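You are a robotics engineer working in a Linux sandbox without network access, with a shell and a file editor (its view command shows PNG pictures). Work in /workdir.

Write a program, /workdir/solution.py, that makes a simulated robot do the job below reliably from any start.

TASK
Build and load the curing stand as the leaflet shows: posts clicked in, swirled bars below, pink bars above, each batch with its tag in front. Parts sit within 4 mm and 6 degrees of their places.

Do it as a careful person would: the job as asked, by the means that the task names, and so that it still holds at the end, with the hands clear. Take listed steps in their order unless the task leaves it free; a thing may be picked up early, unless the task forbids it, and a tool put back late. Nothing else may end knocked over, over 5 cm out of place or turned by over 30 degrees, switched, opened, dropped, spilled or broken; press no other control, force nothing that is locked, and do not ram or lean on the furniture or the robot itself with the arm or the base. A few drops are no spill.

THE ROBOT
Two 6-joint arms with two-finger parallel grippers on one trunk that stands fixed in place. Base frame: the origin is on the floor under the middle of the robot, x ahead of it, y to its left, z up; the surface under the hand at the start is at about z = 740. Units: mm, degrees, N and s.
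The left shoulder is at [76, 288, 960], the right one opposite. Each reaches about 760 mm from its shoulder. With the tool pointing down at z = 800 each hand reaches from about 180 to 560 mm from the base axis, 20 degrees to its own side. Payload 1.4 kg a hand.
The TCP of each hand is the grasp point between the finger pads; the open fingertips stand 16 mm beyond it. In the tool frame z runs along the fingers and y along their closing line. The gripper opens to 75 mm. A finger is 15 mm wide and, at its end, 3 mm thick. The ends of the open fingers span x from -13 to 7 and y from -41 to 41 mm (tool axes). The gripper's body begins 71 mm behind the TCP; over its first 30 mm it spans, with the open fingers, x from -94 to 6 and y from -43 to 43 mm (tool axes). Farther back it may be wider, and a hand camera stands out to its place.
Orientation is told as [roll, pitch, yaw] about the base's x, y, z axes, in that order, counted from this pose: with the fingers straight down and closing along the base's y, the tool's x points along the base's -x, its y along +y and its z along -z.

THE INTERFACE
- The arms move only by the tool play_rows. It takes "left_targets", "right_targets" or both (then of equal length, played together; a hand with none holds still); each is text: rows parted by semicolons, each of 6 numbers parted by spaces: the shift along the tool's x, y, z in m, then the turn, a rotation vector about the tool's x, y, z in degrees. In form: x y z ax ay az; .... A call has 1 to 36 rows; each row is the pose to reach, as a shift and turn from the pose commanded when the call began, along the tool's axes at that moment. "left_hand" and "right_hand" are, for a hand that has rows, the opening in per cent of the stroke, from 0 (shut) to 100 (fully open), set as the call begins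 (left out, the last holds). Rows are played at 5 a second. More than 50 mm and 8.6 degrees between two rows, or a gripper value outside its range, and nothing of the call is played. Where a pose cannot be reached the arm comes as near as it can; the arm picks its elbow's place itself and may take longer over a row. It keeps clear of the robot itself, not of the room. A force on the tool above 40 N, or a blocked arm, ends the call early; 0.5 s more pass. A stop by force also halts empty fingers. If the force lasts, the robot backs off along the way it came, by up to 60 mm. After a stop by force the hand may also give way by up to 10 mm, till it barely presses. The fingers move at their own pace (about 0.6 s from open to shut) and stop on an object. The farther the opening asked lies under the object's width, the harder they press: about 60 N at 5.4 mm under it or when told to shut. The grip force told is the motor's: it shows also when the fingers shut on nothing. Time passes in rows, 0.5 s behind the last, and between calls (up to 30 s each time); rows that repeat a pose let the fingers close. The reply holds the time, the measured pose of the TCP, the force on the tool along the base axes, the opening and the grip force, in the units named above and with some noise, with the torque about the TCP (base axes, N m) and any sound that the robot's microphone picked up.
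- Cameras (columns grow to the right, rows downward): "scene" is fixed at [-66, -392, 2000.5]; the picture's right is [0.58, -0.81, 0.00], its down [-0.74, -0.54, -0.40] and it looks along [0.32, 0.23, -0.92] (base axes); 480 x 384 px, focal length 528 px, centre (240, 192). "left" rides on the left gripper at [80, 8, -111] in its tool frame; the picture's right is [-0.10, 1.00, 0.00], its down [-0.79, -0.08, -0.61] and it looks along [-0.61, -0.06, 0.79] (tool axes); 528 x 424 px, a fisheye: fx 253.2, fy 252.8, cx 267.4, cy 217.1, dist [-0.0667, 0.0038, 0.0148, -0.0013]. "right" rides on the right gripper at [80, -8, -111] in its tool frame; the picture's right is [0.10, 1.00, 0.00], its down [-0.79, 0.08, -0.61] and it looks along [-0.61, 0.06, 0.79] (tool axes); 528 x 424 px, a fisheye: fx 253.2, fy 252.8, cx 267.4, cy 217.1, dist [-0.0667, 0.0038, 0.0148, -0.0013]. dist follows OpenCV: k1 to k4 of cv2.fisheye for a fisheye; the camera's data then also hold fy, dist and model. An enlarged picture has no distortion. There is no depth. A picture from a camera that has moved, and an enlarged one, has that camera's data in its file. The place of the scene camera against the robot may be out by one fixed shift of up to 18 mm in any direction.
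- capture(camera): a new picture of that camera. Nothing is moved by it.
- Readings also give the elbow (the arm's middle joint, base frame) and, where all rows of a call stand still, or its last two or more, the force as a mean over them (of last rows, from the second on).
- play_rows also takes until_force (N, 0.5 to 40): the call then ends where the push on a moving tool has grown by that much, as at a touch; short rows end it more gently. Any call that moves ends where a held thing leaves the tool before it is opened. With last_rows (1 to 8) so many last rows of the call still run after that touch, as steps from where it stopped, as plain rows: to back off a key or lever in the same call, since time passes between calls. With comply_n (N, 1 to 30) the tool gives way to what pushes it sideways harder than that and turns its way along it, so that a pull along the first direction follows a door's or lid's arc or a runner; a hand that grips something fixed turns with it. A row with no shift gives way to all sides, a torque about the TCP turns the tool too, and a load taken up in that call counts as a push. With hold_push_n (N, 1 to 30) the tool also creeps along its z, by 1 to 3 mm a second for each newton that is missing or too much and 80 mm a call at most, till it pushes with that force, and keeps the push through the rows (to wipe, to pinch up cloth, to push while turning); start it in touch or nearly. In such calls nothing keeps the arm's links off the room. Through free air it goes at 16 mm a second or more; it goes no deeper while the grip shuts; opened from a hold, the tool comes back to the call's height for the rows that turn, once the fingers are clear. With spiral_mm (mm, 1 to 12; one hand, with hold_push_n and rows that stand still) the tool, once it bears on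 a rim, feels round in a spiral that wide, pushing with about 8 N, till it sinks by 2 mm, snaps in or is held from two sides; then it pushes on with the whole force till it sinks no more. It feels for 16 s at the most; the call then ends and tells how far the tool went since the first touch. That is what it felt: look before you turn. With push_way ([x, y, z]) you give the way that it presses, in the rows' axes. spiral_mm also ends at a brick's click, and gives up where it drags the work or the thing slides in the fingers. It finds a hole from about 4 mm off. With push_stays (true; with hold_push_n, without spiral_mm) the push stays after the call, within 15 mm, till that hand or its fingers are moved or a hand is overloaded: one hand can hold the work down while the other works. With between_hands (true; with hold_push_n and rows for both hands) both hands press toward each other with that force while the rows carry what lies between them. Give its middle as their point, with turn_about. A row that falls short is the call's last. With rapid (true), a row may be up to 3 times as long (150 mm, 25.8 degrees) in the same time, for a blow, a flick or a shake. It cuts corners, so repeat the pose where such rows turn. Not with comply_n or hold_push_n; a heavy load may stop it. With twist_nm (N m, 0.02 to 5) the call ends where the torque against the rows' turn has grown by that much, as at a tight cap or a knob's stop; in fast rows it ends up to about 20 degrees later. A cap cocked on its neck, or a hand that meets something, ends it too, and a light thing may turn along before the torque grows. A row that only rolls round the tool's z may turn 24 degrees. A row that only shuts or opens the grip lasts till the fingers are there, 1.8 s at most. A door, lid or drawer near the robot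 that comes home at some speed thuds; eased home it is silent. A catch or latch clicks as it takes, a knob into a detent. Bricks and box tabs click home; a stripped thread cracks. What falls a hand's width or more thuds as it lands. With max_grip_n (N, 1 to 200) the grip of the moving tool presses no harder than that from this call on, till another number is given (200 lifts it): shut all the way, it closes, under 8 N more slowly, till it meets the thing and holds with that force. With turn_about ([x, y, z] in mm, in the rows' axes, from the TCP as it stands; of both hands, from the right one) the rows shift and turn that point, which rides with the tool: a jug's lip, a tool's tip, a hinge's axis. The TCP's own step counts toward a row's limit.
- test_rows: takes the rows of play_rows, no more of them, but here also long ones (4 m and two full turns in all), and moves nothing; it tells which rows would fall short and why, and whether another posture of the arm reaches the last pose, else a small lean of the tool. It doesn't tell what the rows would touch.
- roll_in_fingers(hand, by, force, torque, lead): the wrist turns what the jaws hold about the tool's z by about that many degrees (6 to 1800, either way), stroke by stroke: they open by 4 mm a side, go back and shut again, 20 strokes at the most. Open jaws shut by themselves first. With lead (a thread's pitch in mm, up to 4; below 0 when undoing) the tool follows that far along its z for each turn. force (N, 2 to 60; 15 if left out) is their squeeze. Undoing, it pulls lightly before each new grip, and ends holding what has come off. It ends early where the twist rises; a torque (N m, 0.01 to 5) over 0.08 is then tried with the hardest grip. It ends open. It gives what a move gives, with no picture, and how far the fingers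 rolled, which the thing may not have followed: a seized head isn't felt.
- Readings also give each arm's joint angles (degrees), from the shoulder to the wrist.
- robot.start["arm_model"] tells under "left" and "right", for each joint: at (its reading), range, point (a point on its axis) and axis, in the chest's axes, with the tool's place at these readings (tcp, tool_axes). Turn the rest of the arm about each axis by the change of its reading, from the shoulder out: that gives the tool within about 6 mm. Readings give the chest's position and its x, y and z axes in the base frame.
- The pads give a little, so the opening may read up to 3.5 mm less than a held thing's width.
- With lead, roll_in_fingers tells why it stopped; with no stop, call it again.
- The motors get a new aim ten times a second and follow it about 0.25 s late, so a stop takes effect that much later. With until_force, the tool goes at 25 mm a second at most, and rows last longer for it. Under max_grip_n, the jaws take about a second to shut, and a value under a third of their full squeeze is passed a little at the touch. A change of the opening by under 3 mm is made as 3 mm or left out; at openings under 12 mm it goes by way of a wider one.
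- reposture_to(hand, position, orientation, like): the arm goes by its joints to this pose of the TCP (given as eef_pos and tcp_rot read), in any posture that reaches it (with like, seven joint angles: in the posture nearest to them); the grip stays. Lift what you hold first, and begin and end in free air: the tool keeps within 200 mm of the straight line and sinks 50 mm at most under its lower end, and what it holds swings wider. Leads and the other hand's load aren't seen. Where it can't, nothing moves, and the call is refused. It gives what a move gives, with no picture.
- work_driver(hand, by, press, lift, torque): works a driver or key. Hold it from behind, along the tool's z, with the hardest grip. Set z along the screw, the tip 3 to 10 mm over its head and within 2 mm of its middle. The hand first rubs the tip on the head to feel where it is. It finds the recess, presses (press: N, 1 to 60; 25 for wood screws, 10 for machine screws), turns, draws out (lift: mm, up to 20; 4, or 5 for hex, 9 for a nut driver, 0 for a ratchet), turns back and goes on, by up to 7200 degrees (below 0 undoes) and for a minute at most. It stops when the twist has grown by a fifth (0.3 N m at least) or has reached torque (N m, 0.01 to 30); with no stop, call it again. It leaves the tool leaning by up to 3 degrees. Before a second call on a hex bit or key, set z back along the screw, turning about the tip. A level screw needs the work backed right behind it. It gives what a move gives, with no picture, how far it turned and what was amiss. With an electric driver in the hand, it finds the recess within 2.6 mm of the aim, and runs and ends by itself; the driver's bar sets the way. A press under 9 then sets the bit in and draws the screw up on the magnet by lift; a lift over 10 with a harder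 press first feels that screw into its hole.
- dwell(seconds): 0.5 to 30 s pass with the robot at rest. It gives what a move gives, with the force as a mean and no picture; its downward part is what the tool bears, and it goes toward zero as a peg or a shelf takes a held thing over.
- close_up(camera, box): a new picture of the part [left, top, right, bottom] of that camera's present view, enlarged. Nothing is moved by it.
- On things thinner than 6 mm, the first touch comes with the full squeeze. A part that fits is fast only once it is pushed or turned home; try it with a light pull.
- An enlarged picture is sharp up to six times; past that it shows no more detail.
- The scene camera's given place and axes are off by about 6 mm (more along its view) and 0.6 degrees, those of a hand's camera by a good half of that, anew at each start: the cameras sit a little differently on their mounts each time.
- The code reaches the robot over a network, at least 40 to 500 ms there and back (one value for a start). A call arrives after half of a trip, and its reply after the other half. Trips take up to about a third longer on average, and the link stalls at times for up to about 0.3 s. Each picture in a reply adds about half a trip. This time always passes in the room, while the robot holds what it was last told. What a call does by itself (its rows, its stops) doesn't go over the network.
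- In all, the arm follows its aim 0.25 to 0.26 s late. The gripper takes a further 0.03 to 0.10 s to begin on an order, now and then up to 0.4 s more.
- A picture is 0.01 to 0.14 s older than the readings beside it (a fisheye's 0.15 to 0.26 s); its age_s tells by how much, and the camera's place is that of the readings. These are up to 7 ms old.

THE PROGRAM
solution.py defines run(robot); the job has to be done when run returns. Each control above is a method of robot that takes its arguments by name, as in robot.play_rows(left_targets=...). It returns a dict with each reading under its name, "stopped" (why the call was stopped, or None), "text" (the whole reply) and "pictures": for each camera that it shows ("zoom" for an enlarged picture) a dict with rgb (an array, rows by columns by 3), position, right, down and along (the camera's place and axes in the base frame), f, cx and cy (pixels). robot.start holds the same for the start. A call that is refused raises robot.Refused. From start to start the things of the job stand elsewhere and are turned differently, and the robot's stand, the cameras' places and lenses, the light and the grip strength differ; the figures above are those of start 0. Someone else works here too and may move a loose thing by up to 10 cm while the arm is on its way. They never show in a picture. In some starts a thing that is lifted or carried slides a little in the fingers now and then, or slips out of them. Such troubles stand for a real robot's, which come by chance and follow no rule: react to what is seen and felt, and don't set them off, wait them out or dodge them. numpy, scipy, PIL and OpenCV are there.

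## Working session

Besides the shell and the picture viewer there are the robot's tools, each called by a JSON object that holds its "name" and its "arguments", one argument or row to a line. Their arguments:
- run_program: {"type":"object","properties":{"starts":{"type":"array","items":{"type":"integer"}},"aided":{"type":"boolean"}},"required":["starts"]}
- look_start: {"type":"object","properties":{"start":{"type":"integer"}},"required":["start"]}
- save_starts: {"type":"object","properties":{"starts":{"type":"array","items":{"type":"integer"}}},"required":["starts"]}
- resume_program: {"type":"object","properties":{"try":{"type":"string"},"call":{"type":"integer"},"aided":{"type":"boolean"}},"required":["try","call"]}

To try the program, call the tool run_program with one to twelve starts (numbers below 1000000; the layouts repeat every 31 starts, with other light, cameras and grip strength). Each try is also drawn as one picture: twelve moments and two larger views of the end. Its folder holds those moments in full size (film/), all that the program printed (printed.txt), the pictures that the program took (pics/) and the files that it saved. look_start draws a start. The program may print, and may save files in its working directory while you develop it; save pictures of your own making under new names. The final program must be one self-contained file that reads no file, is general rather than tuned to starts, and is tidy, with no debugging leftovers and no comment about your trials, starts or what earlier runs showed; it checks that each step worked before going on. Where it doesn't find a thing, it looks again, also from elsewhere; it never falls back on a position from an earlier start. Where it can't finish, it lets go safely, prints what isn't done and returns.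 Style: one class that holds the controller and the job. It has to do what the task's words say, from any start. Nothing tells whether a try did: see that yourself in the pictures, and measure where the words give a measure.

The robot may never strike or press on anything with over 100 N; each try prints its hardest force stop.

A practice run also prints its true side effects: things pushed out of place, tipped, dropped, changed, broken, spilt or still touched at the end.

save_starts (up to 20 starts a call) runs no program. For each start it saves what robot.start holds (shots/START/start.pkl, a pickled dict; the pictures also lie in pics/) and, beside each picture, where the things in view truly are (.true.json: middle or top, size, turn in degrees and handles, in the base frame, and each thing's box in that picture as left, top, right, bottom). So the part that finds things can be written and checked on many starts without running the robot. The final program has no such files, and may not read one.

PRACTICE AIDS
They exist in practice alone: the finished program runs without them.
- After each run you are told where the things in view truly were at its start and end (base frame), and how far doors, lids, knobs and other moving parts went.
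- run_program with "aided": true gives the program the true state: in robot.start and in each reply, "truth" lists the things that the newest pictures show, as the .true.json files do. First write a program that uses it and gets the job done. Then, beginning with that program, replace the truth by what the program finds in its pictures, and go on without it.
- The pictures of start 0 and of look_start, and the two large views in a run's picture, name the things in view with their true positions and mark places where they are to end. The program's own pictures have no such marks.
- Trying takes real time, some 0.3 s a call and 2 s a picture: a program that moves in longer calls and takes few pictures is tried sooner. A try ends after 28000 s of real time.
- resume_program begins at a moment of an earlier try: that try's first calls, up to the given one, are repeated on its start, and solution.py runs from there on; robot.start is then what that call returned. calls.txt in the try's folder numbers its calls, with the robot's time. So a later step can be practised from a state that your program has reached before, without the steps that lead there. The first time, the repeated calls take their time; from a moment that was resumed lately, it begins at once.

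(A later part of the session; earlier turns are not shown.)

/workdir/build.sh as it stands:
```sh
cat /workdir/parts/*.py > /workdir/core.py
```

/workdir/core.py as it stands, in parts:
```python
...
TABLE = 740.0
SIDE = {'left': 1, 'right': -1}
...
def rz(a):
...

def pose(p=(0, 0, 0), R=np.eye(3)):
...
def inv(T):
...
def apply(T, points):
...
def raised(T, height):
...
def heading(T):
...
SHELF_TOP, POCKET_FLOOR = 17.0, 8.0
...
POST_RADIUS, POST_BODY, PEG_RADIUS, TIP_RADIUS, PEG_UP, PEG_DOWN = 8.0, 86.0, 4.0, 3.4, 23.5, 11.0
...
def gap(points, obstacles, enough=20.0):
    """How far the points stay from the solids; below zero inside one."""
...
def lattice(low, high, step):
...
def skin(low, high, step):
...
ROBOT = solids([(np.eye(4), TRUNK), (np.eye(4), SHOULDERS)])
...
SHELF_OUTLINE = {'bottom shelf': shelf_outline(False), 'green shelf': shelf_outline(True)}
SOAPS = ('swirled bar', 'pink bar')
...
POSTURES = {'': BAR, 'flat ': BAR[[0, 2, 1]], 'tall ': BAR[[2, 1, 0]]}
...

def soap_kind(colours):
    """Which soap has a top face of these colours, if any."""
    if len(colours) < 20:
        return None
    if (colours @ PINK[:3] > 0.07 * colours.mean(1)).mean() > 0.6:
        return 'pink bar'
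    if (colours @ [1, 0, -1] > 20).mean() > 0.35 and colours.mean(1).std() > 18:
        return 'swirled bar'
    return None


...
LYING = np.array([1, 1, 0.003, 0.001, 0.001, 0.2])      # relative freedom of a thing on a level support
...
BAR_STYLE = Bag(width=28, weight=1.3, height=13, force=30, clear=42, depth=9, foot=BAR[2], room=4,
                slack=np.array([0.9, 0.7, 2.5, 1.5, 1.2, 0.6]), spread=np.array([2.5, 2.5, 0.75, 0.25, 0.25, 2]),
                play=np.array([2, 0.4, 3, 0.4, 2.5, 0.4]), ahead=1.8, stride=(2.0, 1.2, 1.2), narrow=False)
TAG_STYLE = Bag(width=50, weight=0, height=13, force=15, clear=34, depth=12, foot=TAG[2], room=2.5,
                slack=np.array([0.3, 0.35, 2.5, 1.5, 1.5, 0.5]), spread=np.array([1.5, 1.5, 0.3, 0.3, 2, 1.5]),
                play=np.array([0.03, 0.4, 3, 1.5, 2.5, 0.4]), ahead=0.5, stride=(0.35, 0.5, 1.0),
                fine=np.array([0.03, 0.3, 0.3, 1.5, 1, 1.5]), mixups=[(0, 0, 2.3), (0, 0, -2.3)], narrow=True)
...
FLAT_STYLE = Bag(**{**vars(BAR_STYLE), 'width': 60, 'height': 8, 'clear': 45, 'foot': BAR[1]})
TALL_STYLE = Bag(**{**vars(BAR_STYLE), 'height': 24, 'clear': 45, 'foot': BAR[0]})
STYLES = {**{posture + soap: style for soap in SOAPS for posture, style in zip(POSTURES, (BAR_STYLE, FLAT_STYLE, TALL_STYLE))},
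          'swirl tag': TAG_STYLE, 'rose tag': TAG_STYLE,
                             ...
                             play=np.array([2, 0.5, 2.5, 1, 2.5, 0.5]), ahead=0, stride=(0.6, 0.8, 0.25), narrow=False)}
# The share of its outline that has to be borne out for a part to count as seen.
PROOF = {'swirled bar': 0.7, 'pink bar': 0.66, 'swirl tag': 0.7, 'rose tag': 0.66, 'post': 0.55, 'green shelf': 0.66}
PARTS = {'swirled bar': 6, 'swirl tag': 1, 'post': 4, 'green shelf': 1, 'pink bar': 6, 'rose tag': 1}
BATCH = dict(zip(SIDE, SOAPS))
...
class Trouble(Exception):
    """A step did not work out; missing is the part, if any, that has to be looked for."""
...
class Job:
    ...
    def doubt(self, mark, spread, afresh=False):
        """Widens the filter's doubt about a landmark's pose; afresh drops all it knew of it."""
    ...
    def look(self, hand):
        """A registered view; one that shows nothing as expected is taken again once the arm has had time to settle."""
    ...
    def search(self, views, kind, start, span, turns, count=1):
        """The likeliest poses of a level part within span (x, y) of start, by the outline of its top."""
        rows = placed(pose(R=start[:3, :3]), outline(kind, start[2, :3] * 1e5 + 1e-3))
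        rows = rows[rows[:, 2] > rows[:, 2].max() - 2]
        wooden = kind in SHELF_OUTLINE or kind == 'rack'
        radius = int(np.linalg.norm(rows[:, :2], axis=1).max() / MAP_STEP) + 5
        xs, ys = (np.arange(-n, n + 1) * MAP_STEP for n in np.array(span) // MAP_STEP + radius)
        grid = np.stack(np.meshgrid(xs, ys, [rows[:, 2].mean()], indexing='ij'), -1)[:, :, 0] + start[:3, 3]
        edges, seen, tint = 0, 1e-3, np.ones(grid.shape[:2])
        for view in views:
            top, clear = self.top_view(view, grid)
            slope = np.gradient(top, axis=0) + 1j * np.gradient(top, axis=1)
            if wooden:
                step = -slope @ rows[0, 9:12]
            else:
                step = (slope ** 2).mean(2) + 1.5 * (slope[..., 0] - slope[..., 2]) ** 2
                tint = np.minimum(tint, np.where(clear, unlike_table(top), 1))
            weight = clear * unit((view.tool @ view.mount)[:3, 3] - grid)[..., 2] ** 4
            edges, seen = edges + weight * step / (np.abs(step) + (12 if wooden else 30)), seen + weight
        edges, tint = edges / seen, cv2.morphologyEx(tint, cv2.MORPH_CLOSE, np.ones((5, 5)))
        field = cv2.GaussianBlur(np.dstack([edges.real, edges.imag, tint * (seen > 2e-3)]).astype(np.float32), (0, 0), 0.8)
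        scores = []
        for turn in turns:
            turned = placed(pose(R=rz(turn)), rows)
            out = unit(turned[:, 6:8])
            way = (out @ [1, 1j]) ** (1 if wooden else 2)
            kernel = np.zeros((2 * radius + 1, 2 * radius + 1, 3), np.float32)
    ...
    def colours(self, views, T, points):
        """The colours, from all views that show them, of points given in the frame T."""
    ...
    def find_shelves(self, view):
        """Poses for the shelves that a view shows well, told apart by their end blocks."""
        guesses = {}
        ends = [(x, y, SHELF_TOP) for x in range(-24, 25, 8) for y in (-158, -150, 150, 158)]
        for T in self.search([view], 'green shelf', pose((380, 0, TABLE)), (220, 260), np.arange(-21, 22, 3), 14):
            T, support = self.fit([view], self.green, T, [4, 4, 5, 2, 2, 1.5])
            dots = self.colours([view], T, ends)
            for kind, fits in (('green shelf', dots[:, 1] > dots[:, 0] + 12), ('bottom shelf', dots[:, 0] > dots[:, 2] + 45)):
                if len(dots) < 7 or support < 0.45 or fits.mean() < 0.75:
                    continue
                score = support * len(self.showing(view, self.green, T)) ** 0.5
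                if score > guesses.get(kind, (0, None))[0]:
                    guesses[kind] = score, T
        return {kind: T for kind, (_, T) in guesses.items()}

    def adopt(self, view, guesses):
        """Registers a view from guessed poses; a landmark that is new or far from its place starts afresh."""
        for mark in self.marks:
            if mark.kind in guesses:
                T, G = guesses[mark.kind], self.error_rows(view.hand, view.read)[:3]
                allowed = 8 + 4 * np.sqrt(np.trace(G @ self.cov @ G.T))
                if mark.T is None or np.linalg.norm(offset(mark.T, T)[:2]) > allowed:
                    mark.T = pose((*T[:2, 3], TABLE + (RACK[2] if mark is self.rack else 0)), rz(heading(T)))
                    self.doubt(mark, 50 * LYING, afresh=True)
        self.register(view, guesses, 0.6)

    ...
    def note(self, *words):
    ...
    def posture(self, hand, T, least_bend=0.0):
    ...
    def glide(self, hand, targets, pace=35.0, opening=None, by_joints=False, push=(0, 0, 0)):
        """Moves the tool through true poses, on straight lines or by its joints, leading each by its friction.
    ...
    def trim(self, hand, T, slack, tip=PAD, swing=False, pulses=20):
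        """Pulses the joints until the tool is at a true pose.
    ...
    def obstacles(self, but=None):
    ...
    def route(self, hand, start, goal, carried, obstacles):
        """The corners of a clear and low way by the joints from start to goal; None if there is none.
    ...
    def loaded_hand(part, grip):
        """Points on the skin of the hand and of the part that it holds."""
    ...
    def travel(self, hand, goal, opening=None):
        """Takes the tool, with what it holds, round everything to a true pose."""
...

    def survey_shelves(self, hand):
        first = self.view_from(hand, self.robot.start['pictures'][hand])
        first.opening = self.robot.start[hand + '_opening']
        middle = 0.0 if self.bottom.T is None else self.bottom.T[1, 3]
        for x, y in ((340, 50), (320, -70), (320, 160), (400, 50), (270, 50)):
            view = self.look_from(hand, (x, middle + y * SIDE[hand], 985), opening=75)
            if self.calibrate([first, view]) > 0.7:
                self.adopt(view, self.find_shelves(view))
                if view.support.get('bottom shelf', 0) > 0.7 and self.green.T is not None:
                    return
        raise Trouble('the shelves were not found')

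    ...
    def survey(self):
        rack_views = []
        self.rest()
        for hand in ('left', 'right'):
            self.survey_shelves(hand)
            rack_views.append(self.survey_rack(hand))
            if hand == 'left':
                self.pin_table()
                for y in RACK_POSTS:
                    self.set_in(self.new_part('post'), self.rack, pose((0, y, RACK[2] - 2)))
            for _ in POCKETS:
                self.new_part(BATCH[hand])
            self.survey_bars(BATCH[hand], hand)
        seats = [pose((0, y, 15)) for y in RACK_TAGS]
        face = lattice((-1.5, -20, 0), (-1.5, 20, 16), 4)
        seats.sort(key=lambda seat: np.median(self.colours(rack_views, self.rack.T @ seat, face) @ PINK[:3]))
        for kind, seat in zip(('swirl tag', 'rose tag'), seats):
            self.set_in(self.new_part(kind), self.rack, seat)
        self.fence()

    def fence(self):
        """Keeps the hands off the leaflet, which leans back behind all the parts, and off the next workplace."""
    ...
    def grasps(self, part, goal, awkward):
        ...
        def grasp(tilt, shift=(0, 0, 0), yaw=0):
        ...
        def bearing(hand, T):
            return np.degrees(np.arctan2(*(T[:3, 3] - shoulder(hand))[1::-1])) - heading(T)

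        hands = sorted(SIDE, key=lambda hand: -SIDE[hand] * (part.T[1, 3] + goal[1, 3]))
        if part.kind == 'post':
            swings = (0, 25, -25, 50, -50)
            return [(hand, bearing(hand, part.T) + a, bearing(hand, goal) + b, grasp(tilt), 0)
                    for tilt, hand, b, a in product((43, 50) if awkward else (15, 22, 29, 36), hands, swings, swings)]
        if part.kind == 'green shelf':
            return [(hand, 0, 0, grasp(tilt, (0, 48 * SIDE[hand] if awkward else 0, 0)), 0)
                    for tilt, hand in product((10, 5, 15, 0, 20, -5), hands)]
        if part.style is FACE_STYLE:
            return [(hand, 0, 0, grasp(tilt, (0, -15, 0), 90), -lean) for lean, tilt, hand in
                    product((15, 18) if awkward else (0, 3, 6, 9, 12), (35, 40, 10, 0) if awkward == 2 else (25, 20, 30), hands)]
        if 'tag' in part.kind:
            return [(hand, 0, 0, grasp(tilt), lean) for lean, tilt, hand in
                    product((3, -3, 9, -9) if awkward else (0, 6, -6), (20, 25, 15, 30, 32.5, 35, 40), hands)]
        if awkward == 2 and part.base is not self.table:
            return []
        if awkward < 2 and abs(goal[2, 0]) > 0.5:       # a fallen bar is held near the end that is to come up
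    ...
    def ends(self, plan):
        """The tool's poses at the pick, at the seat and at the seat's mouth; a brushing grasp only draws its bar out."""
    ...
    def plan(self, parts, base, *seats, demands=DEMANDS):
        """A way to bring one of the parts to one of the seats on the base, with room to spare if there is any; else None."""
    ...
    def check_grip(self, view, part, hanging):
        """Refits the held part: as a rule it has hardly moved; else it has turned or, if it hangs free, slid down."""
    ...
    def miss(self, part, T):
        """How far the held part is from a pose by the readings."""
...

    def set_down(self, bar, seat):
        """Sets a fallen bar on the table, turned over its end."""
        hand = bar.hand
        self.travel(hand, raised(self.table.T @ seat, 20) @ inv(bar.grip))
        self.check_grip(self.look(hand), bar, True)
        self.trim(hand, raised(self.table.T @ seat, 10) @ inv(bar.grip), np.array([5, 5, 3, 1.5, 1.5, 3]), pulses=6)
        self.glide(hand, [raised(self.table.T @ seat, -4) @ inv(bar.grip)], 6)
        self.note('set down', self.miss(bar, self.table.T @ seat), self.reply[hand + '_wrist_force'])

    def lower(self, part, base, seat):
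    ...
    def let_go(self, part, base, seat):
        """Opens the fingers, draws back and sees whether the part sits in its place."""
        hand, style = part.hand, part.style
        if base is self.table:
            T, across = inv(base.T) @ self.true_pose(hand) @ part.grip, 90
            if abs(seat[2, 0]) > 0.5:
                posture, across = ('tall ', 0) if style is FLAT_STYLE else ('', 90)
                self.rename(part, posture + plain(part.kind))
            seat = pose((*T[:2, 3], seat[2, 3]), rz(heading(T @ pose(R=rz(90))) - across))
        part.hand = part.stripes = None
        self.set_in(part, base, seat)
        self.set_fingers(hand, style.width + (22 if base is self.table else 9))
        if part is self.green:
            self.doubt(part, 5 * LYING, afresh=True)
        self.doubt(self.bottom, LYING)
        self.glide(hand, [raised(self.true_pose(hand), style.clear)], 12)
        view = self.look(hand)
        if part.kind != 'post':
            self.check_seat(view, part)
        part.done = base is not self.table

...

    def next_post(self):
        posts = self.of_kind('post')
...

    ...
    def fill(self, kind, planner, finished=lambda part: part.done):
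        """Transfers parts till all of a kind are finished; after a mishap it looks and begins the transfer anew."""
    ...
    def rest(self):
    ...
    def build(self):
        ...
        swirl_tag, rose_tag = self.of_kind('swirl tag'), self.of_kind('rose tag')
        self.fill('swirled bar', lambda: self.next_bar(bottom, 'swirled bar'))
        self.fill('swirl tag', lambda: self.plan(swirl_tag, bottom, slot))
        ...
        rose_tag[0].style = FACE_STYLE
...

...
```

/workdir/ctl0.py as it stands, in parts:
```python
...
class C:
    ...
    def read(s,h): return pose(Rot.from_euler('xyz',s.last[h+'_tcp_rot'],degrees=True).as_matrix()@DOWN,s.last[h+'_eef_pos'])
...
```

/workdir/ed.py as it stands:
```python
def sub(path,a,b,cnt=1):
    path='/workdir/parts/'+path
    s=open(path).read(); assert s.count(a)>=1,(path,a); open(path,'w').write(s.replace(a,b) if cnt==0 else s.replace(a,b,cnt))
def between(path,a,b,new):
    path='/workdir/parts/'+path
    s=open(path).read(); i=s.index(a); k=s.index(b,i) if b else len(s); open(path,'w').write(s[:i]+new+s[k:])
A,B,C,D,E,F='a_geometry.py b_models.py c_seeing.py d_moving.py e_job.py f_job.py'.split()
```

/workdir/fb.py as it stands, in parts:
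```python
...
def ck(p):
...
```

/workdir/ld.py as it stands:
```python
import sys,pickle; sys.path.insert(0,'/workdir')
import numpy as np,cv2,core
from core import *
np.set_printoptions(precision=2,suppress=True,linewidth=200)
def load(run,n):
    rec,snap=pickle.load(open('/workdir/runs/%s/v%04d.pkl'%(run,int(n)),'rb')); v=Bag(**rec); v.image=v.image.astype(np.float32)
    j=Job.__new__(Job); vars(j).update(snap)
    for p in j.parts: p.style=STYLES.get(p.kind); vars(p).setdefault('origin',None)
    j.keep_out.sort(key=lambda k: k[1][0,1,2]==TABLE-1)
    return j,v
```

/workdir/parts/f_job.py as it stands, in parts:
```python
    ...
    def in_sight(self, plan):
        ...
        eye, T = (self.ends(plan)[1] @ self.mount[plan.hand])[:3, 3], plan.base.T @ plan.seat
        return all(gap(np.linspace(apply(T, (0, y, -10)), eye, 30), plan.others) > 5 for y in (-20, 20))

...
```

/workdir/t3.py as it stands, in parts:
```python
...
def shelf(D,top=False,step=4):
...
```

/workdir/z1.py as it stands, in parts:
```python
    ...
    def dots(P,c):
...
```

```bash
cd /workdir; sed -i 's/plan.others) > 5 for y in (-20, 20))/plan.others) > plan.spare + 2 for y in (-20, 20))/' parts/f_job.py; sh build.sh; python3 tas.py | grep -v " 245" | grep "^2[23]"; cat tturn.py; ls runs/061_start20/ | grep -v "^[voz]"; ls -d */ | head -30
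```

```text
23 061_start23 right [ 395. -370.] -90 by 89 spare 2.5 sight [28. 28.] room 19 0.4s
22 061_start22 right [ 415. -370.] -90 by 35 spare 5 sight [ 6. 10.] room 21 0.6s
from core import *
import pickle
st=pickle.load(open('shots/0/start.pkl','rb'))
print([j['range'] for j in st['arm_model']['left']['joints']] if 'joints' in st['arm_model']['left'] else st['arm_model']['left'])
def grasp(tilt,shift,yaw):
    R=tool_turn(yaw,tilt); return pose(np.array([0,0,14.])+shift-R@PAD,R)
for x0,x1,z in ((410,410,0),(443,443,0),(475,475,0),(240,410,17),(300,470,17)):
  for y in (-75,-30,0,30,95):
    A=pose((x0,y,TABLE),rz(180)); B=pose((x1,y,TABLE+z))
    res=[]
    for hand,tilt,(shift,yaw) in product(SIDE,range(-30,31,10),[((0,48*k,0),w) for k in (0,) for w in (0,180)]+[((50.5*s,p,0),w) for s in (-1,1) for p in (-24,24) for w in (90,-90)]):
        g=grasp(tilt,shift,yaw)
        m=min(joint_margin(joints(hand,raised(T@g,h))) for T in (A,B) for h in (0,40))
        mh=min(joint_margin(joints(hand,raised(T@g,140))) for T in (A,B))
        res.append((round(m,1),round(mh,1),hand,tilt,shift,yaw))
    res.sort(key=lambda r:-r[0]); print(x0,y,[(float(r[0]),float(r[1]),r[2][0],*r[3:]) for r in res[:2]])
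calls.txt
ck0023_swirled_bar.pkl
ck0058_swirled_bar.pkl
ck0091_swirled_bar.pkl
ck0118_swirled_bar.pkl
ck0144_swirled_bar.pkl
ck0171_swirled_bar.pkl
ck0198_swirl_tag.pkl
ck0240_trouble.pkl
ck0247_trouble.pkl
ck0249_trouble.pkl
ck0250_trouble.pkl
ck0251_trouble.pkl
ck0252_trouble.pkl
ck0253_trouble.pkl
ck0254_trouble.pkl
ck0255_trouble.pkl
ck0257_end.pkl
film
film.png
log.txt
pics
printed.txt
solution.py
__pycache__/
parts/
parts_bak1/
parts_bak10/
parts_bak11/
parts_bak12/
parts_bak13/
parts_bak2/
parts_bak3/
parts_bak4/
parts_bak5/
parts_bak6/
parts_bak7/
parts_bak8/
parts_bak9/
pics/
runs/
shots/
start0/
v/
```

{"name": "look_start", "arguments": {
  "start": 20
}}

```text
t: 0.0
left_eef_pos: [284.5, 174.0, 1025.1]
left_tcp_rot: [-0.7, -0.1, -0.3]
left_wrist_force: [0.0, 0.3, -0.4]
left_wrist_torque: [-0.02, -0.02, -0.02]
left_opening: 75.1
left_grip_force: 0.1
left_joint angles: [24.8, 5.8, 0.0, 88.2, 85.7, 89.4, 24.5]
left_elbow: [101.9, 279.9, 1223.0]
right_eef_pos: [265.3, -52.7, 959.4]
right_tcp_rot: [0.7, 0.3, 0.7]
right_wrist_force: [0.4, 0.2, 0.0]
right_wrist_torque: [0.05, 0.04, 0.01]
right_opening: 75.1
right_grip_force: 0.0
right_joint angles: [44.5, 17.3, 0.0, 89.3, 73.1, 89.3, 43.8]
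right_elbow: [130.2, -230.8, 1212.2]
chest position: [-0.0, -0.2, 960.0]
chest axes: [[1.0, 0.0004, 0.0], [-0.0004, 1.0, 0.0], [0.0, 0.0, 1.0]]
pictures: runs/063_start20/pics/000_scene.png, runs/063_start20/pics/000_right.png, runs/063_start20/pics/000_left.png
```

```bash
cd /workdir; python3 -c "
from PIL import Image
a=[Image.open('runs/063_start20/pics/000_%s.png'%k).convert('RGB') for k in ('scene','left','right')]
print([x.size for x in a])
W=Image.new('RGB',(1600,1400))
W.paste(a[0].resize((960,768),Image.LANCZOS),(0,0)); W.paste(a[1].resize((780,626),Image.LANCZOS),(0,770)); W.paste(a[2].resize((780,626),Image.LANCZOS),(790,770)); W.save('v/m.png')"; cat runs/063_start20/pics/000_scene.json | head -c 1500
```

```text
[(480, 384), (528, 424), (528, 424)]
{"position": [184.8, 715.7, 1320.5], "right": [-0.949, -0.3153, 0.0], "down": [-0.1806, 0.5435, -0.8197], "along": [0.2584, -0.7779, -0.5727], "f": 482.0, "cx": 240.0, "cy": 192.0, "age_s": 0.043}
```

View /workdir/v/m.png

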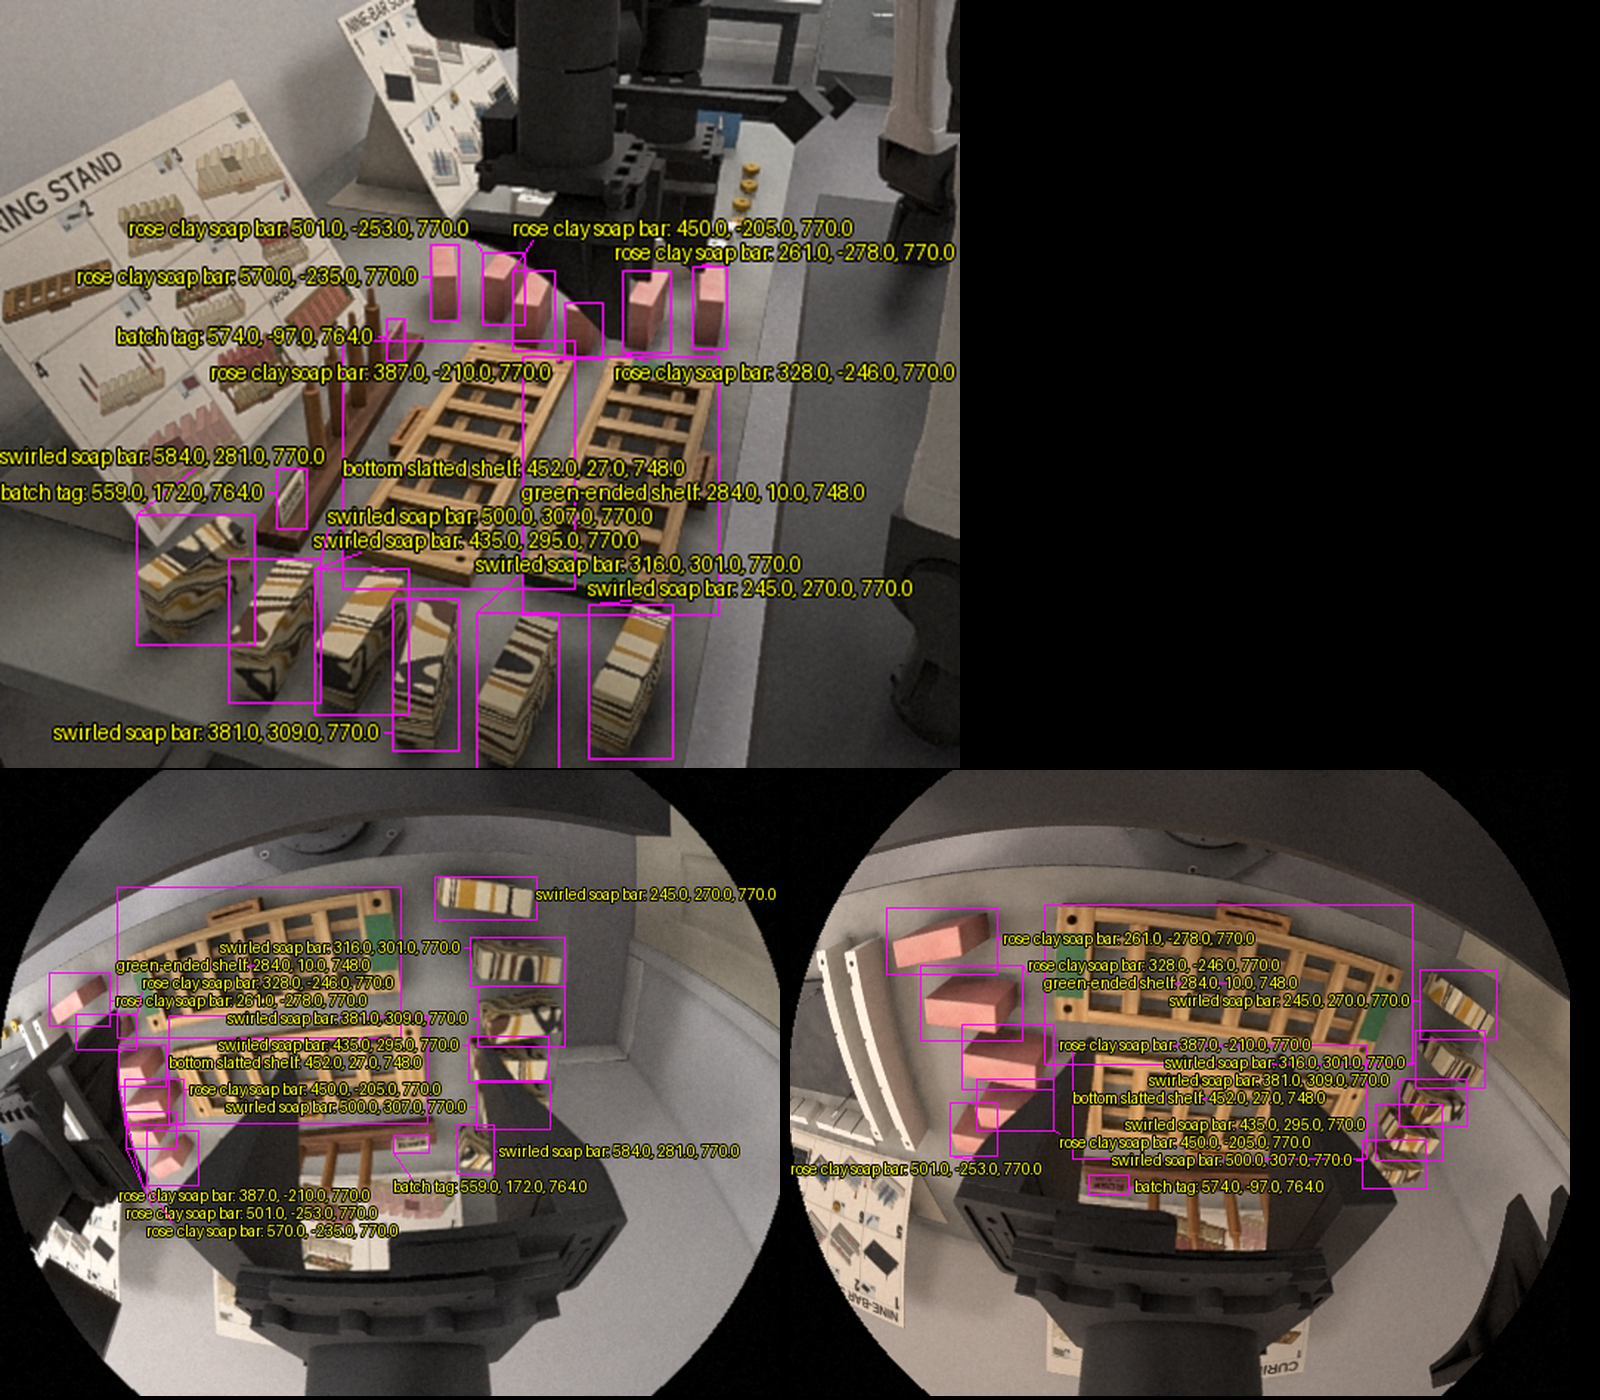

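```bash
cd /workdir; cat > e37.py <<'E'
from ed import *
# styles
between(C,"STYLES = {**{posture","# The share of its outline",'''SHELF_STYLE = Bag(width=16, weight=2.0, height=14, force=200, clear=30, depth=PEG_UP, foot=0, room=1.5,
                  slack=np.array([0.45, 0.45, 2.5, 0.6, 1.2, 0.2]), spread=None,
                  play=np.array([2, 0.5, 2.5, 1, 2.5, 0.5]), ahead=0, stride=(0.6, 0.8, 0.25), narrow=False)
POST_STYLE = Bag(width=16, weight=0.15, height=POST_BODY - 18, force=200, clear=60, depth=PEG_DOWN, foot=PEG_DOWN, room=4,
                 slack=np.array([0.6, 0.5, 2.5, 1.5, 1.5, 4]), spread=np.array([1.0, 1.0, 0.2, 0.1, 0.1, 0.01]),
                 play=np.array([0.03, 0.4, 3, 0.3, 0.25, 0.01]), ahead=0, stride=(0.7, 0.9, 0),
                 fine=np.array([0.03, 0.3, 0.3, 0.3, 0.25, 0.01]), mixups=[(0, 0, 0), (5, 0, 0), (-5, 0, 0)], narrow=True)
STYLES = {**{posture + soap: style for soap in SOAPS for posture, style in zip(POSTURES, (BAR_STYLE, FLAT_STYLE, TALL_STYLE))},
          'swirl tag': TAG_STYLE, 'rose tag': TAG_STYLE, 'post': POST_STYLE,
          'bottom shelf': SHELF_STYLE, 'green shelf': SHELF_STYLE}
''')
sub(C,"PROOF = {'swirled bar': 0.7, 'pink bar': 0.66, 'swirl tag': 0.7, 'rose tag': 0.66, 'post': 0.55, 'green shelf': 0.66}",
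"PROOF = {'swirled bar': 0.7, 'pink bar': 0.66, 'swirl tag': 0.7, 'rose tag': 0.66, 'post': 0.55,\n         'bottom shelf': 0.66, 'green shelf': 0.66}")
sub(C,"('bottom shelf', dots[:, 0] > dots[:, 2] + 45)):","('bottom shelf', wooden(dots))):")
sub(B,"def soap_kind(colours):",'''def wooden(colours):
    return colours[:, 0] > colours[:, 2] + 45


def soap_kind(colours):''')
s=open(C).read(); s=s.replace("        wooden = kind in SHELF_OUTLINE or kind == 'rack'","        of_wood = kind in SHELF_OUTLINE or kind == 'rack'").replace("if wooden:","if of_wood:").replace("if wooden else","if of_wood else"); open(C,'w').write(s)
sub(C,"    def adopt(self, view, guesses):",'''    def holder_side(self, views, shelf):
        """Below zero where the views show a shelf's tag holder as its pose has it, above zero where they show it opposite."""
        near, far = (wooden(self.colours(views, shelf.T, lattice((x, -28, SHELF_TOP), (x, 28, SHELF_TOP), 4))) for x in (-70, 70))
        return (far.sum() + 1) / (len(far) + 2) - (near.sum() + 1) / (len(near) + 2)

    def adopt(self, view, guesses):''')
sub(E,'''                if view.support.get('bottom shelf', 0) > 0.7 and self.green.T is not None:
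                    return
''','''                if view.support.get('bottom shelf', 0) > 0.7 and self.green.T is not None:
                    return view
''')
sub(E,'''        rack_views = []
        self.rest()
        for hand in ('left', 'right'):
            self.survey_shelves(hand)
''','''        shelf_views, rack_views = [], []
        self.rest()
        for hand in ('left', 'right'):
            shelf_views.append(self.survey_shelves(hand))
''')
sub(E,'''        self.fence()

''','''        for shelf in self.bottom, self.green:
            self.note('holder', self.holder_side(shelf_views + rack_views, shelf))
            if self.holder_side(shelf_views + rack_views, shelf) > 0:
                shelf.T = shelf.T @ pose(R=rz(180))
        self.fence()

''')
sub(F,'''        if part.kind == 'green shelf':
            return [(hand, 0, 0, grasp(tilt, (0, 48 * SIDE[hand] if awkward else 0, 0)), 0)
                    for tilt, hand in product((10, 5, 15, 0, 20, -5), hands)]
''','''        if part.style is SHELF_STYLE:
            way = np.sign(part.T[0, 0])
            return [(hand, 0, 0, grasp(tilt, (0, 48 * way * SIDE[hand] if awkward else 0, 0), 90 - 90 * way), 0)
                    for tilt, hand in product((10, 5, 15, 0, 20, -5), hands)]
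''')
sub(F,'''    def set_down(self, bar, seat):
        """Sets a fallen bar on the table, turned over its end."""
        hand = bar.hand
        self.travel(hand, raised(self.table.T @ seat, 20) @ inv(bar.grip))
        self.check_grip(self.look(hand), bar, True)
        self.trim(hand, raised(self.table.T @ seat, 10) @ inv(bar.grip), np.array([5, 5, 3, 1.5, 1.5, 3]), pulses=6)
        self.glide(hand, [raised(self.table.T @ seat, -4) @ inv(bar.grip)], 6)
        self.note('set down', self.miss(bar, self.table.T @ seat), self.reply[hand + '_wrist_force'])
''','''    def set_down(self, part, seat):
        """Sets a bar or a shelf down on a level place."""
        hand = part.hand
        self.travel(hand, raised(self.table.T @ seat, 20) @ inv(part.grip))
        self.check_grip(self.look(hand), part, True)
        self.trim(hand, raised(self.table.T @ seat, 10) @ inv(part.grip), np.array([5, 5, 3, 1.5, 1.5, 3]), pulses=6)
        self.glide(hand, [raised(self.table.T @ seat, -4) @ inv(part.grip)], 6)
        self.note('set down', self.miss(part, self.table.T @ seat), self.reply[hand + '_wrist_force'])
''')
sub(F,"        if part is self.green:\n            self.doubt(part, 5 * LYING, afresh=True)","        if style is SHELF_STYLE:\n            self.doubt(part, 5 * LYING, afresh=True)")
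sub(F,'''    def next_post(self):''','''    def face_front(self, shelf, other):
        """Turns a shelf round whose holder is at the back; as no wrist turns that far, it is taken anew on the other shelf."""
        home, points = inv(self.table.T) @ shelf.T @ pose((-17, 0, 0), rz(180)), skin((-74, -170, 8), (57, 170, 17), 12)

        def planner():
            places = [pose(other.T[:3, 3] + (x, 0, SHELF_TOP), rz(sign * turn))
                      for turn, x, sign in product(range(15, 36, 5), (0, 20, -20, 35, -35), (1, -1))]
            free = [T for T in places if gap(apply(T, points), self.obstacles(shelf)) > 6 and gap(apply(T, points), ROBOT) > 12]
            return self.plan([shelf], self.table, home) or self.plan([shelf], self.table, *(inv(self.table.T) @ T for T in free))

        self.fill(shelf.kind, planner, lambda part: part.T[0, 0] > 0 and part.T[2, 3] < TABLE + 8 and part.hand is None)

    def next_post(self):''')
sub(F,'''        self.fill('swirled bar', lambda''','''        self.face_front(bottom, green)
        self.face_front(green, bottom)
        self.fill('swirled bar', lambda''')
E
python3 e37.py; sh build.sh; cat > thold.py <<'E'
from ld import *
import glob,re
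for d in sorted(glob.glob('runs/061_start*')+glob.glob('runs/058_start*')+glob.glob('runs/051_start*')+glob.glob('runs/045_start*')):
    log=open(d+'/log.txt').read(); views=[]
    for hand in SIDE:
        ns=sorted({int(n) for n in re.findall(r'(?m)^(\d+) \d+ look '+hand,log)})[:2]
        views+=[load(d[5:],n)[1] for n in ns]
    last=sorted({int(n) for n in re.findall(r'(?m)^(\d+) \d+ look right',log)})[4]
    j=load(d[5:],last)[0]
    print(d[5:],*['%.2f'%j.holder_side(views,s) for s in (j.bottom,j.green)],end=' | ')
E
python3 thold.py
```

```text
Traceback (most recent call last):
  File "/workdir/e37.py", line 22, in <module>
    s=open(C).read(); s=s.replace("        wooden = kind in SHELF_OUTLINE or kind == 'rack'","        of_wood = kind in SHELF_OUTLINE or kind == 'rack'").replace("if wooden:","if of_wood:").replace("if wooden else","if of_wood else"); open(C,'w').write(s)
      ~~~~^^^
FileNotFoundError: [Errno 2] No such file or directory: 'c_seeing.py'
Traceback (most recent call last):
  File "/workdir/thold.py", line 10, in <module>
    print(d[5:],*['%.2f'%j.holder_side(views,s) for s in (j.bottom,j.green)],end=' | ')
                         ^^^^^^^^^^^^^
AttributeError: 'Job' object has no attribute 'holder_side'
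```

```bash
cd /workdir; cat ed.py; python3 - <<'E'
s=open('e37.py').read()
i=s.index("s=open(C).read()")
rest=s[i:].replace("s=open(C).read()","s=open('parts/'+C).read()").replace("open(C,'w')","open('parts/'+C,'w')")
open('e37b.py','w').write("from ed import *\n"+rest)
E
python3 e37b.py; sh build.sh; python3 thold.py
```

```text
def sub(path,a,b,cnt=1):
    path='/workdir/parts/'+path
    s=open(path).read(); assert s.count(a)>=1,(path,a); open(path,'w').write(s.replace(a,b) if cnt==0 else s.replace(a,b,cnt))
def between(path,a,b,new):
    path='/workdir/parts/'+path
    s=open(path).read(); i=s.index(a); k=s.index(b,i) if b else len(s); open(path,'w').write(s[:i]+new+s[k:])
A,B,C,D,E,F='a_geometry.py b_models.py c_seeing.py d_moving.py e_job.py f_job.py'.split()
045_start16 -0.48 -0.12 | 045_start41 -0.95 -0.94 | 045_start42 -0.92 -0.94 | 045_start43 -0.95 -0.88 | 045_start44 -0.95 -0.94 | 045_start45 -0.96 -0.94 | 045_start46 0.27 0.32 | 045_start47 -0.48 -0.28 | 045_start48 -0.94 -0.96 | 045_start49 0.61 0.46 | 045_start50 -0.61 0.00 | 045_start79 -0.95 -0.96 | 051_start134 -0.95 -0.94 | 051_start136 -0.95 -0.94 | 051_start139 0.26 0.32 | 051_start142 0.63 0.47 | 051_start155 -0.62 -0.04 | 051_start156 -0.84 -0.47 | 051_start157 -0.91 -0.47 | 051_start158 -0.86 -0.88 | 051_start159 -0.95 -0.85 | 051_start160 -0.44 -0.03 | 051_start161 -0.67 -0.47 | 051_start162 -0.27 0.12 | 058_start165 -0.95 -0.94 | 058_start166 -0.95 -0.94 | 058_start167 -0.95 -0.94 | 058_start168 -0.93 -0.94 | 058_start169 -0.95 -0.94 | 058_start170 0.25 0.32 | 058_start171 -0.48 -0.25 | 058_start172 -0.95 -0.96 | 058_start173 0.63 0.34 | 058_start174 -0.25 0.00 | 058_start186 -0.15 -0.03 | 058_start187 -0.89 -0.47 | 061_start188 -0.95 -0.47 | 061_start20 0.88 -0.91 | 061_start21 -0.92 -0.44 |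 061_start22 -0.95 -0.91 | 061_start23 -0.96 -0.50 | 061_start24 -0.95 -0.03 | 061_start25 -0.44 0.47 | 061_start26 -0.94 -0.94 | 061_start27 -0.68 -0.47 | 061_start28 -0.95 -0.38 | 061_start29 -0.13 0.06 | 061_start30 -0.38 -0.03 | 
```

```bash
cd /workdir; cat > thold.py <<'E'
from ld import *
import glob,re
for d in sorted(glob.glob('runs/061_start*')+glob.glob('runs/058_start*')+glob.glob('runs/051_start*')+glob.glob('runs/045_start*')):
    log=open(d+'/log.txt').read(); out=[]
    for hand in SIDE:
        n=sorted({int(n) for n in re.findall(r'(?m)^(\d+) \d+ look '+hand,log)})[0]
        j,v=load(d[5:],n); out.append([j.holder_side([v],s) for s in (j.bottom,j.green)])
    print(d[5:],np.ravel(np.transpose(out)),end=' | ')
E
python3 thold.py
```

```text
045_start16 [-0.88 -0.88 -0.88 -0.88] | 045_start41 [-0.87 -0.44 -0.88 -0.88] | 045_start42 [-0.44 -0.88 -0.88 -0.8 ] | 045_start43 [-0.88 -0.84 -0.88 -0.88] | 045_start44 [-0.86 -0.86 -0.88 -0.88] | 045_start45 [-0.88 -0.88 -0.88 -0.88] | Traceback (most recent call last):
  File "/workdir/thold.py", line 7, in <module>
    j,v=load(d[5:],n); out.append([j.holder_side([v],s) for s in (j.bottom,j.green)])
                                   ~~~~~~~~~~~~~^^^^^^^
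  File "/workdir/core.py", line 920, in holder_side
    near, far = (wooden(self.colours(views, shelf.T, lattice((x, -28, SHELF_TOP), (x, 28, SHELF_TOP), 4))) for x in (-70, 70))
    ^^^^^^^^^
  File "/workdir/core.py", line 920, in <genexpr>
    near, far = (wooden(self.colours(views, shelf.T, lattice((x, -28, SHELF_TOP), (x, 28, SHELF_TOP), 4))) for x in (-70, 70))
                        ~~~~~~~~~~~~^^^^^^^^^^^^^^^^^^^^^^^^^^^^^^^^^^^^^^^^^^^^^^^^^^^^^^^^^^^^^^^^^^^^^
  File "/workdir/core.py", line 899, in colours
    points = apply(T, points)
  File "/workdir/core.py", line 52, in apply
    return np.asarray(points, float) @ T[:3, :3].T + T[:3, 3]
                                       ~^^^^^^^^
TypeError: 'NoneType' object is not subscriptable
```

```bash
cd /workdir; cat > e38.py <<'E'
from ed import *
between(C,"    def holder_side(","    def adopt(",'''    def holder_side(self, view, shelf):
        """Below zero where a view shows a shelf's tag holder as its pose has it, above zero where it shows it opposite."""
        near, far = (wooden(self.colours([view], shelf.T, lattice((x, -28, SHELF_TOP), (x, 28, SHELF_TOP), 4))) for x in (-70, 70))
        return (far.sum() + 1) / (len(far) + 2) - (near.sum() + 1) / (len(near) + 2)

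''')
sub(E,'''    def survey_shelves(self, hand):
''','''    def survey_shelves(self, hand):
        """Finds the shelves as if their holders were in front, and says of each how much it looks otherwise."""
''')
sub(E,'''                    return view
        raise Trouble('the shelves were not found')''','''                    return np.array([self.holder_side(view, shelf) for shelf in (self.bottom, self.green)])
        raise Trouble('the shelves were not found')''')
sub(E,"        shelf_views, rack_views = [], []\n","        backward, rack_views = 0, []\n")
sub(E,"            shelf_views.append(self.survey_shelves(hand))\n","            backward += self.survey_shelves(hand)\n")
sub(E,'''        for shelf in self.bottom, self.green:
            self.note('holder', self.holder_side(shelf_views + rack_views, shelf))
            if self.holder_side(shelf_views + rack_views, shelf) > 0:
                shelf.T = shelf.T @ pose(R=rz(180))
''','''        self.note('holder', backward)
        for shelf, vote in zip((self.bottom, self.green), backward):
            shelf.T = shelf.T @ pose(R=rz(180 * (vote > 0.3)))
''')
E
python3 e38.py; sh build.sh; sed -i 's/j.holder_side(\[v\],s) for/j.holder_side(v,s) if s.T is not None else np.nan for/' thold.py; python3 thold.py
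```

```text
045_start16 [-0.88 -0.88 -0.88 -0.88] | 045_start41 [-0.87 -0.44 -0.88 -0.88] | 045_start42 [-0.44 -0.88 -0.88 -0.8 ] | 045_start43 [-0.88 -0.84 -0.88 -0.88] | 045_start44 [-0.86 -0.86 -0.88 -0.88] | 045_start45 [-0.88 -0.88 -0.88 -0.88] | 045_start46 [  nan -0.83 -0.88 -0.88] | 045_start47 [-0.86 -0.88 -0.88 -0.88] | 045_start48 [-0.44 -0.44 -0.88 -0.88] | 045_start49 [-0.88 -0.44 -0.88 -0.88] | 045_start50 [-0.8  -0.61 -0.88 -0.88] | 045_start79 [-0.44 -0.44 -0.88 -0.88] | 051_start134 [-0.88 -0.61 -0.88 -0.88] | 051_start136 [-0.88 -0.85 -0.88 -0.88] | 051_start139 [  nan -0.83 -0.88 -0.88] | 051_start142 [-0.88 -0.44 -0.88 -0.88] | 051_start155 [  nan -0.86 -0.44 -0.88] | 051_start156 [-0.44 -0.44 -0.88 -0.88] | 051_start157 [-0.44 -0.8  -0.88 -0.88] | 051_start158 [-0.44 -0.44 -0.88 -0.88] | 051_start159 [-0.82 -0.88 -0.88 -0.44] | 051_start160 [-0.88 -0.44 -0.88 -0.88] | 051_start161 [-0.88 -0.86 -0.88 -0.88] | 051_start162 [-0.88 -0.77 -0.88 -0.88] | 058_start165 [-0.88 -0.44 -0.88 -0.88] | 058_start166 [-0.44 -0.88 -0.88 -0.88] | 058_start167 [-0.88 -0.84 -0.88 -0.88] | 058_start168 [-0.86 -0.88 -0.88 -0.88] | 058_start169 [-0.88 -0.87 -0.88 -0.88] | 058_start170 [  nan -0.8  -0.88 -0.88] | 058_start171 [-0.87 -0.88 -0.88 -0.88] | 058_start172 [-0.44 -0.44 -0.88 -0.88] | 058_start173 [-0.88 -0.44 -0.88 -0.88] | 058_start174 [-0.44 -0.69 -0.88 -0.88] | 058_start186 [-0.88 -0.86 -0.44 -0.88] | 058_start187 [-0.44 -0.44 -0.88 -0.88] | 061_start188 [-0.77 -0.77 -0.88 -0.88] | 061_start20 [ 0.44  0.44 -0.88 -0.88] | 061_start21 [-0.83 -0.88 -0.88 -0.88] | 061_start22 [-0.74 -0.88 -0.44 -0.88] | 061_start23 [-0.88 -0.87 -0.88 -0.88] | 061_start24 [-0.86 -0.88 -0.88 -0.44] | 061_start25 [-0.8  -0.69 -0.88 -0.88] | 061_start26 [-0.87 -0.44 -0.88 -0.88] | 061_start27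 [-0.44 -0.44 -0.88 -0.88] | 061_start28 [-0.88 -0.69 -0.88 -0.88] | 061_start29 [-0.44 -0.69 -0.88 -0.88] | 061_start30 [-0.85 -0.87 -0.88 -0.88] | 
```

```bash
cd /workdir; cat > tturn2.py <<'E'
from fb import *
import glob
def trial(d,which):
    j=ck(sorted(glob.glob(d+'/ck*'))[0][5:-4]); log=[]; j.note=lambda *w: log.append(w)
    shelf,other=(j.bottom,j.green) if which=='b' else (j.green,j.bottom)
    shelf.T=shelf.T@pose((-17*('start20' not in d),0,0),rz(180))
    out=[]
    def fill(kind,planner,finished):
        for k in range(3):
            if finished(shelf): return
            t=time.time(); p=planner()
            if p is None: out.append('NONE %.1fs'%(time.time()-t)); return
            T=p.base.T@p.seat; w=log[-1]
            a,b=(raised(X,33.5) for X in j.ends(p)[:2])
            r=j.route(p.hand,a,b,j.loaded_hand(shelf,inv(p.grasp)),p.others)
            out.append('%s tilt%.0f sp%.1f dx%.0f yaw%.0f J6 %.0f>%.0f top%.0f %.1fs'%(p.hand[0],w[8],p.spare,T[0,3]-other.T[0,3],heading(T),j.posture(p.hand,a)[5],j.posture(p.hand,b)[5],max(X[2,3] for X in r),time.time()-t))
            shelf.T=T
    j.fill=fill; j.face_front(shelf,other)
    print(d[5:],which,np.round(j.bottom.T[:2,3]),np.round(j.green.T[:2,3]),' | '.join(out),flush=True)
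for d in sorted(glob.glob('runs/061_start*')):
    for w in 'bg': trial(d,w)
E
python3 tturn2.py
```

```text
061_start188 b [411. -25.] [264. -11.] l tilt-5 sp5.0 dx35 yaw15 J6 39>-105 top910 0.8s | r tilt10 sp8.0 dx148 yaw-0 J6 -31>-34 top836 0.1s
061_start188 g [411. -25.] [264. -11.] l tilt-5 sp8.0 dx-35 yaw25 J6 52>-103 top910 1.1s | r tilt-5 sp8.0 dx-148 yaw-0 J6 -11>-45 top830 0.2s
061_start20 b [454.  32.] [286.  12.] l tilt5 sp8.0 dx35 yaw25 J6 35>-103 top890 0.6s | l tilt10 sp8.0 dx168 yaw0 J6 72>34 top841 0.1s
061_start20 g [437.  32.] [303.  12.] r tilt-5 sp8.0 dx-35 yaw-25 J6 -50>102 top940 1.0s | l tilt10 sp8.0 dx-134 yaw1 J6 13>50 top829 0.1s
061_start21 b [413.  17.] [261.  39.] r tilt-5 sp5.0 dx35 yaw-15 J6 -37>105 top910 0.8s | l tilt10 sp8.0 dx152 yaw-1 J6 31>36 top837 0.1s
061_start21 g [413.  17.] [261.  39.] r tilt-5 sp8.0 dx-20 yaw-30 J6 -52>102 top910 1.1s | l tilt-5 sp8.0 dx-152 yaw-0 J6 8>44 top830 0.3s
061_start22 b [401.  35.] [245.  17.] NONE 0.1s
061_start22 g [418.  34.] [245.  17.] r tilt-5 sp8.0 dx-20 yaw-25 J6 -58>101 top938 1.3s | l tilt-5 sp8.0 dx-173 yaw-1 J6 10>47 top830 0.3s
061_start23 b [472.  90.] [307.  70.] l tilt-5 sp8.0 dx20 yaw30 J6 24>-101 top885 0.5s | l tilt10 sp8.0 dx165 yaw-1 J6 69>25 top838 0.1s
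061_start23 g [472.  90.] [307.  70.] l tilt-5 sp2.0 dx-35 yaw35 J6 28>-107 top910 1.5s | l tilt10 sp8.0 dx-165 yaw-4 J6 63>37 top829 0.1s
061_start24 b [396. -23.] [249. -22.] NONE 0.1s
061_start24 g [413. -23.] [249. -22.] l tilt-5 sp8.0 dx-35 yaw25 J6 56>-102 top919 0.9s | r tilt-5 sp8.0 dx-163 yaw-1 J6 -9>-44 top830 0.2s
061_start25 b [454.  32.] [288.  22.] l tilt0 sp8.0 dx20 yaw20 J6 39>-101 top906 0.5s | l tilt10 sp8.0 dx166 yaw2 J6 71>40 top841 0.1s
061_start25 g [454.  32.] [288.  22.] l tilt-5 sp8.0 dx-35 yaw30 J6 50>-102 top910 1.2s | l tilt5 sp8.0 dx-166 yaw-1 J6 69>51 top830 0.1s
061_start26 b [422. -68.] [269. -61.] l tilt10 sp2.5 dx35 yaw15 J6 47>-108 top922 0.6s | r tilt10 sp8.0 dx153 yaw0 J6 -25>-28 top834 0.1s
061_start26 g [422. -68.] [269. -61.] l tilt-5 sp0.5 dx-153 yaw1 J6 53>-110 top910 1.1s
061_start27 b [466.  18.] [299.  29.] l tilt5 sp8.0 dx20 yaw25 J6 40>-101 top906 0.5s | l tilt10 sp8.0 dx167 yaw1 J6 74>39 top845 0.1s
061_start27 g [466.  18.] [299.  29.] l tilt-5 sp8.0 dx-35 yaw30 J6 49>-102 top917 0.8s | r tilt10 sp8.0 dx-167 yaw0 J6 -10>-52 top832 0.1s
061_start28 b [401. -59.] [253. -69.] NONE 0.1s
061_start28 g [418. -59.] [253. -69.] l tilt-5 sp8.0 dx-35 yaw25 J6 54>-102 top915 1.1s | l tilt0 sp8.0 dx-165 yaw-3 J6 67>54 top836 0.2s
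061_start29 b [392. -13.] [256. -27.] NONE 0.1s
061_start29 g [409. -13.] [256. -27.] l tilt-5 sp8.0 dx-35 yaw25 J6 55>-102 top914 1.1s | r tilt0 sp8.0 dx-153 yaw-0 J6 -19>-53 top830 0.2s
061_start30 b [398.  75.] [240.  65.] NONE 0.1s
061_start30 g [415.  75.] [240.  65.] r tilt-5 sp8.0 dx-35 yaw-20 J6 -63>103 top918 1.6s | l tilt-5 sp8.0 dx-175 yaw-2 J6 15>45 top830 0.2s
```

```bash
cd /workdir; cat > tturn3.py <<'E'
from fb import *
import glob
for d in ('22','24','29','30'):
    j=ck(sorted(glob.glob('runs/061_start'+d+'/ck*'))[0][5:-4]); shelf,other=j.bottom,j.green
    points=skin((-74, -170, 8), (57, 170, 17), 12); real=np.vstack([skin(np.maximum(l,(-99,-999,8)),h,12) for l,h in SHELF_BOXES])
    print(d)
    for turn in (10,15,20):
        print(turn,[(x*s,*[int(gap(apply(pose(other.T[:3,3]+(x,0,17),rz(s*turn)),p),o)) for p,o in ((points,j.obstacles(shelf)),(real,j.obstacles(shelf)),(real,ROBOT))]) for x in (20,35,42) for s in (1,-1)])
E
python3 tturn3.py
```

```text
22
10 [(20, 7, 7, 14), (-20, 7, 7, 14), (35, 7, 7, 20), (-35, 7, 7, 20), (42, 7, 7, 20), (-42, 7, 7, 20)]
15 [(20, 7, 7, 1), (-20, 7, 7, 1), (35, 7, 7, 16), (-35, 7, 7, 16), (42, 7, 7, 20), (-42, 7, 7, 20)]
20 [(20, 7, 7, -11), (-20, 7, 7, -11), (35, 7, 7, 3), (-35, 7, 7, 3), (42, 7, 7, 10), (-42, 7, 7, 10)]
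24
10 [(20, 7, 7, 18), (-20, 7, 7, 18), (35, 7, 7, 20), (-35, 7, 7, 20), (42, 7, 7, 20), (-42, 7, 7, 20)]
15 [(20, 7, 7, 5), (-20, 7, 7, 5), (35, 7, 7, 20), (-35, 7, 7, 20), (42, 7, 7, 20), (-42, 7, 7, 20)]
20 [(20, 7, 7, -7), (-20, 7, 7, -7), (35, 7, 7, 7), (-35, 7, 7, 7), (42, 7, 7, 14), (-42, 7, 7, 14)]
29
10 [(20, 7, 7, 20), (-20, 7, 7, 20), (35, 7, 7, 20), (-35, 7, 7, 20), (42, 7, 7, 20), (-42, 7, 7, 20)]
15 [(20, 7, 7, 11), (-20, 7, 7, 11), (35, 7, 7, 20), (-35, 7, 7, 20), (42, 7, 7, 20), (-42, 7, 7, 20)]
20 [(20, 7, 7, -1), (-20, 7, 7, -1), (35, 7, 7, 13), (-35, 7, 7, 13), (42, 7, 7, 20), (-42, 7, 7, 20)]
30
10 [(20, 7, 7, 9), (-20, 7, 7, 9), (35, 7, 7, 20), (-35, 7, 7, 20), (42, 7, 7, 20), (-42, 7, 7, 20)]
15 [(20, 7, 7, -4), (-20, 7, 7, -4), (35, 7, 7, 10), (-35, 7, 7, 10), (42, 7, 7, 17), (-42, 7, 7, 17)]
20 [(20, 7, 7, -16), (-20, 7, 7, -16), (35, 7, 7, -1), (-35, 7, 7, -1), (42, 7, 7, 5), (-42, 7, 7, 5)]
```

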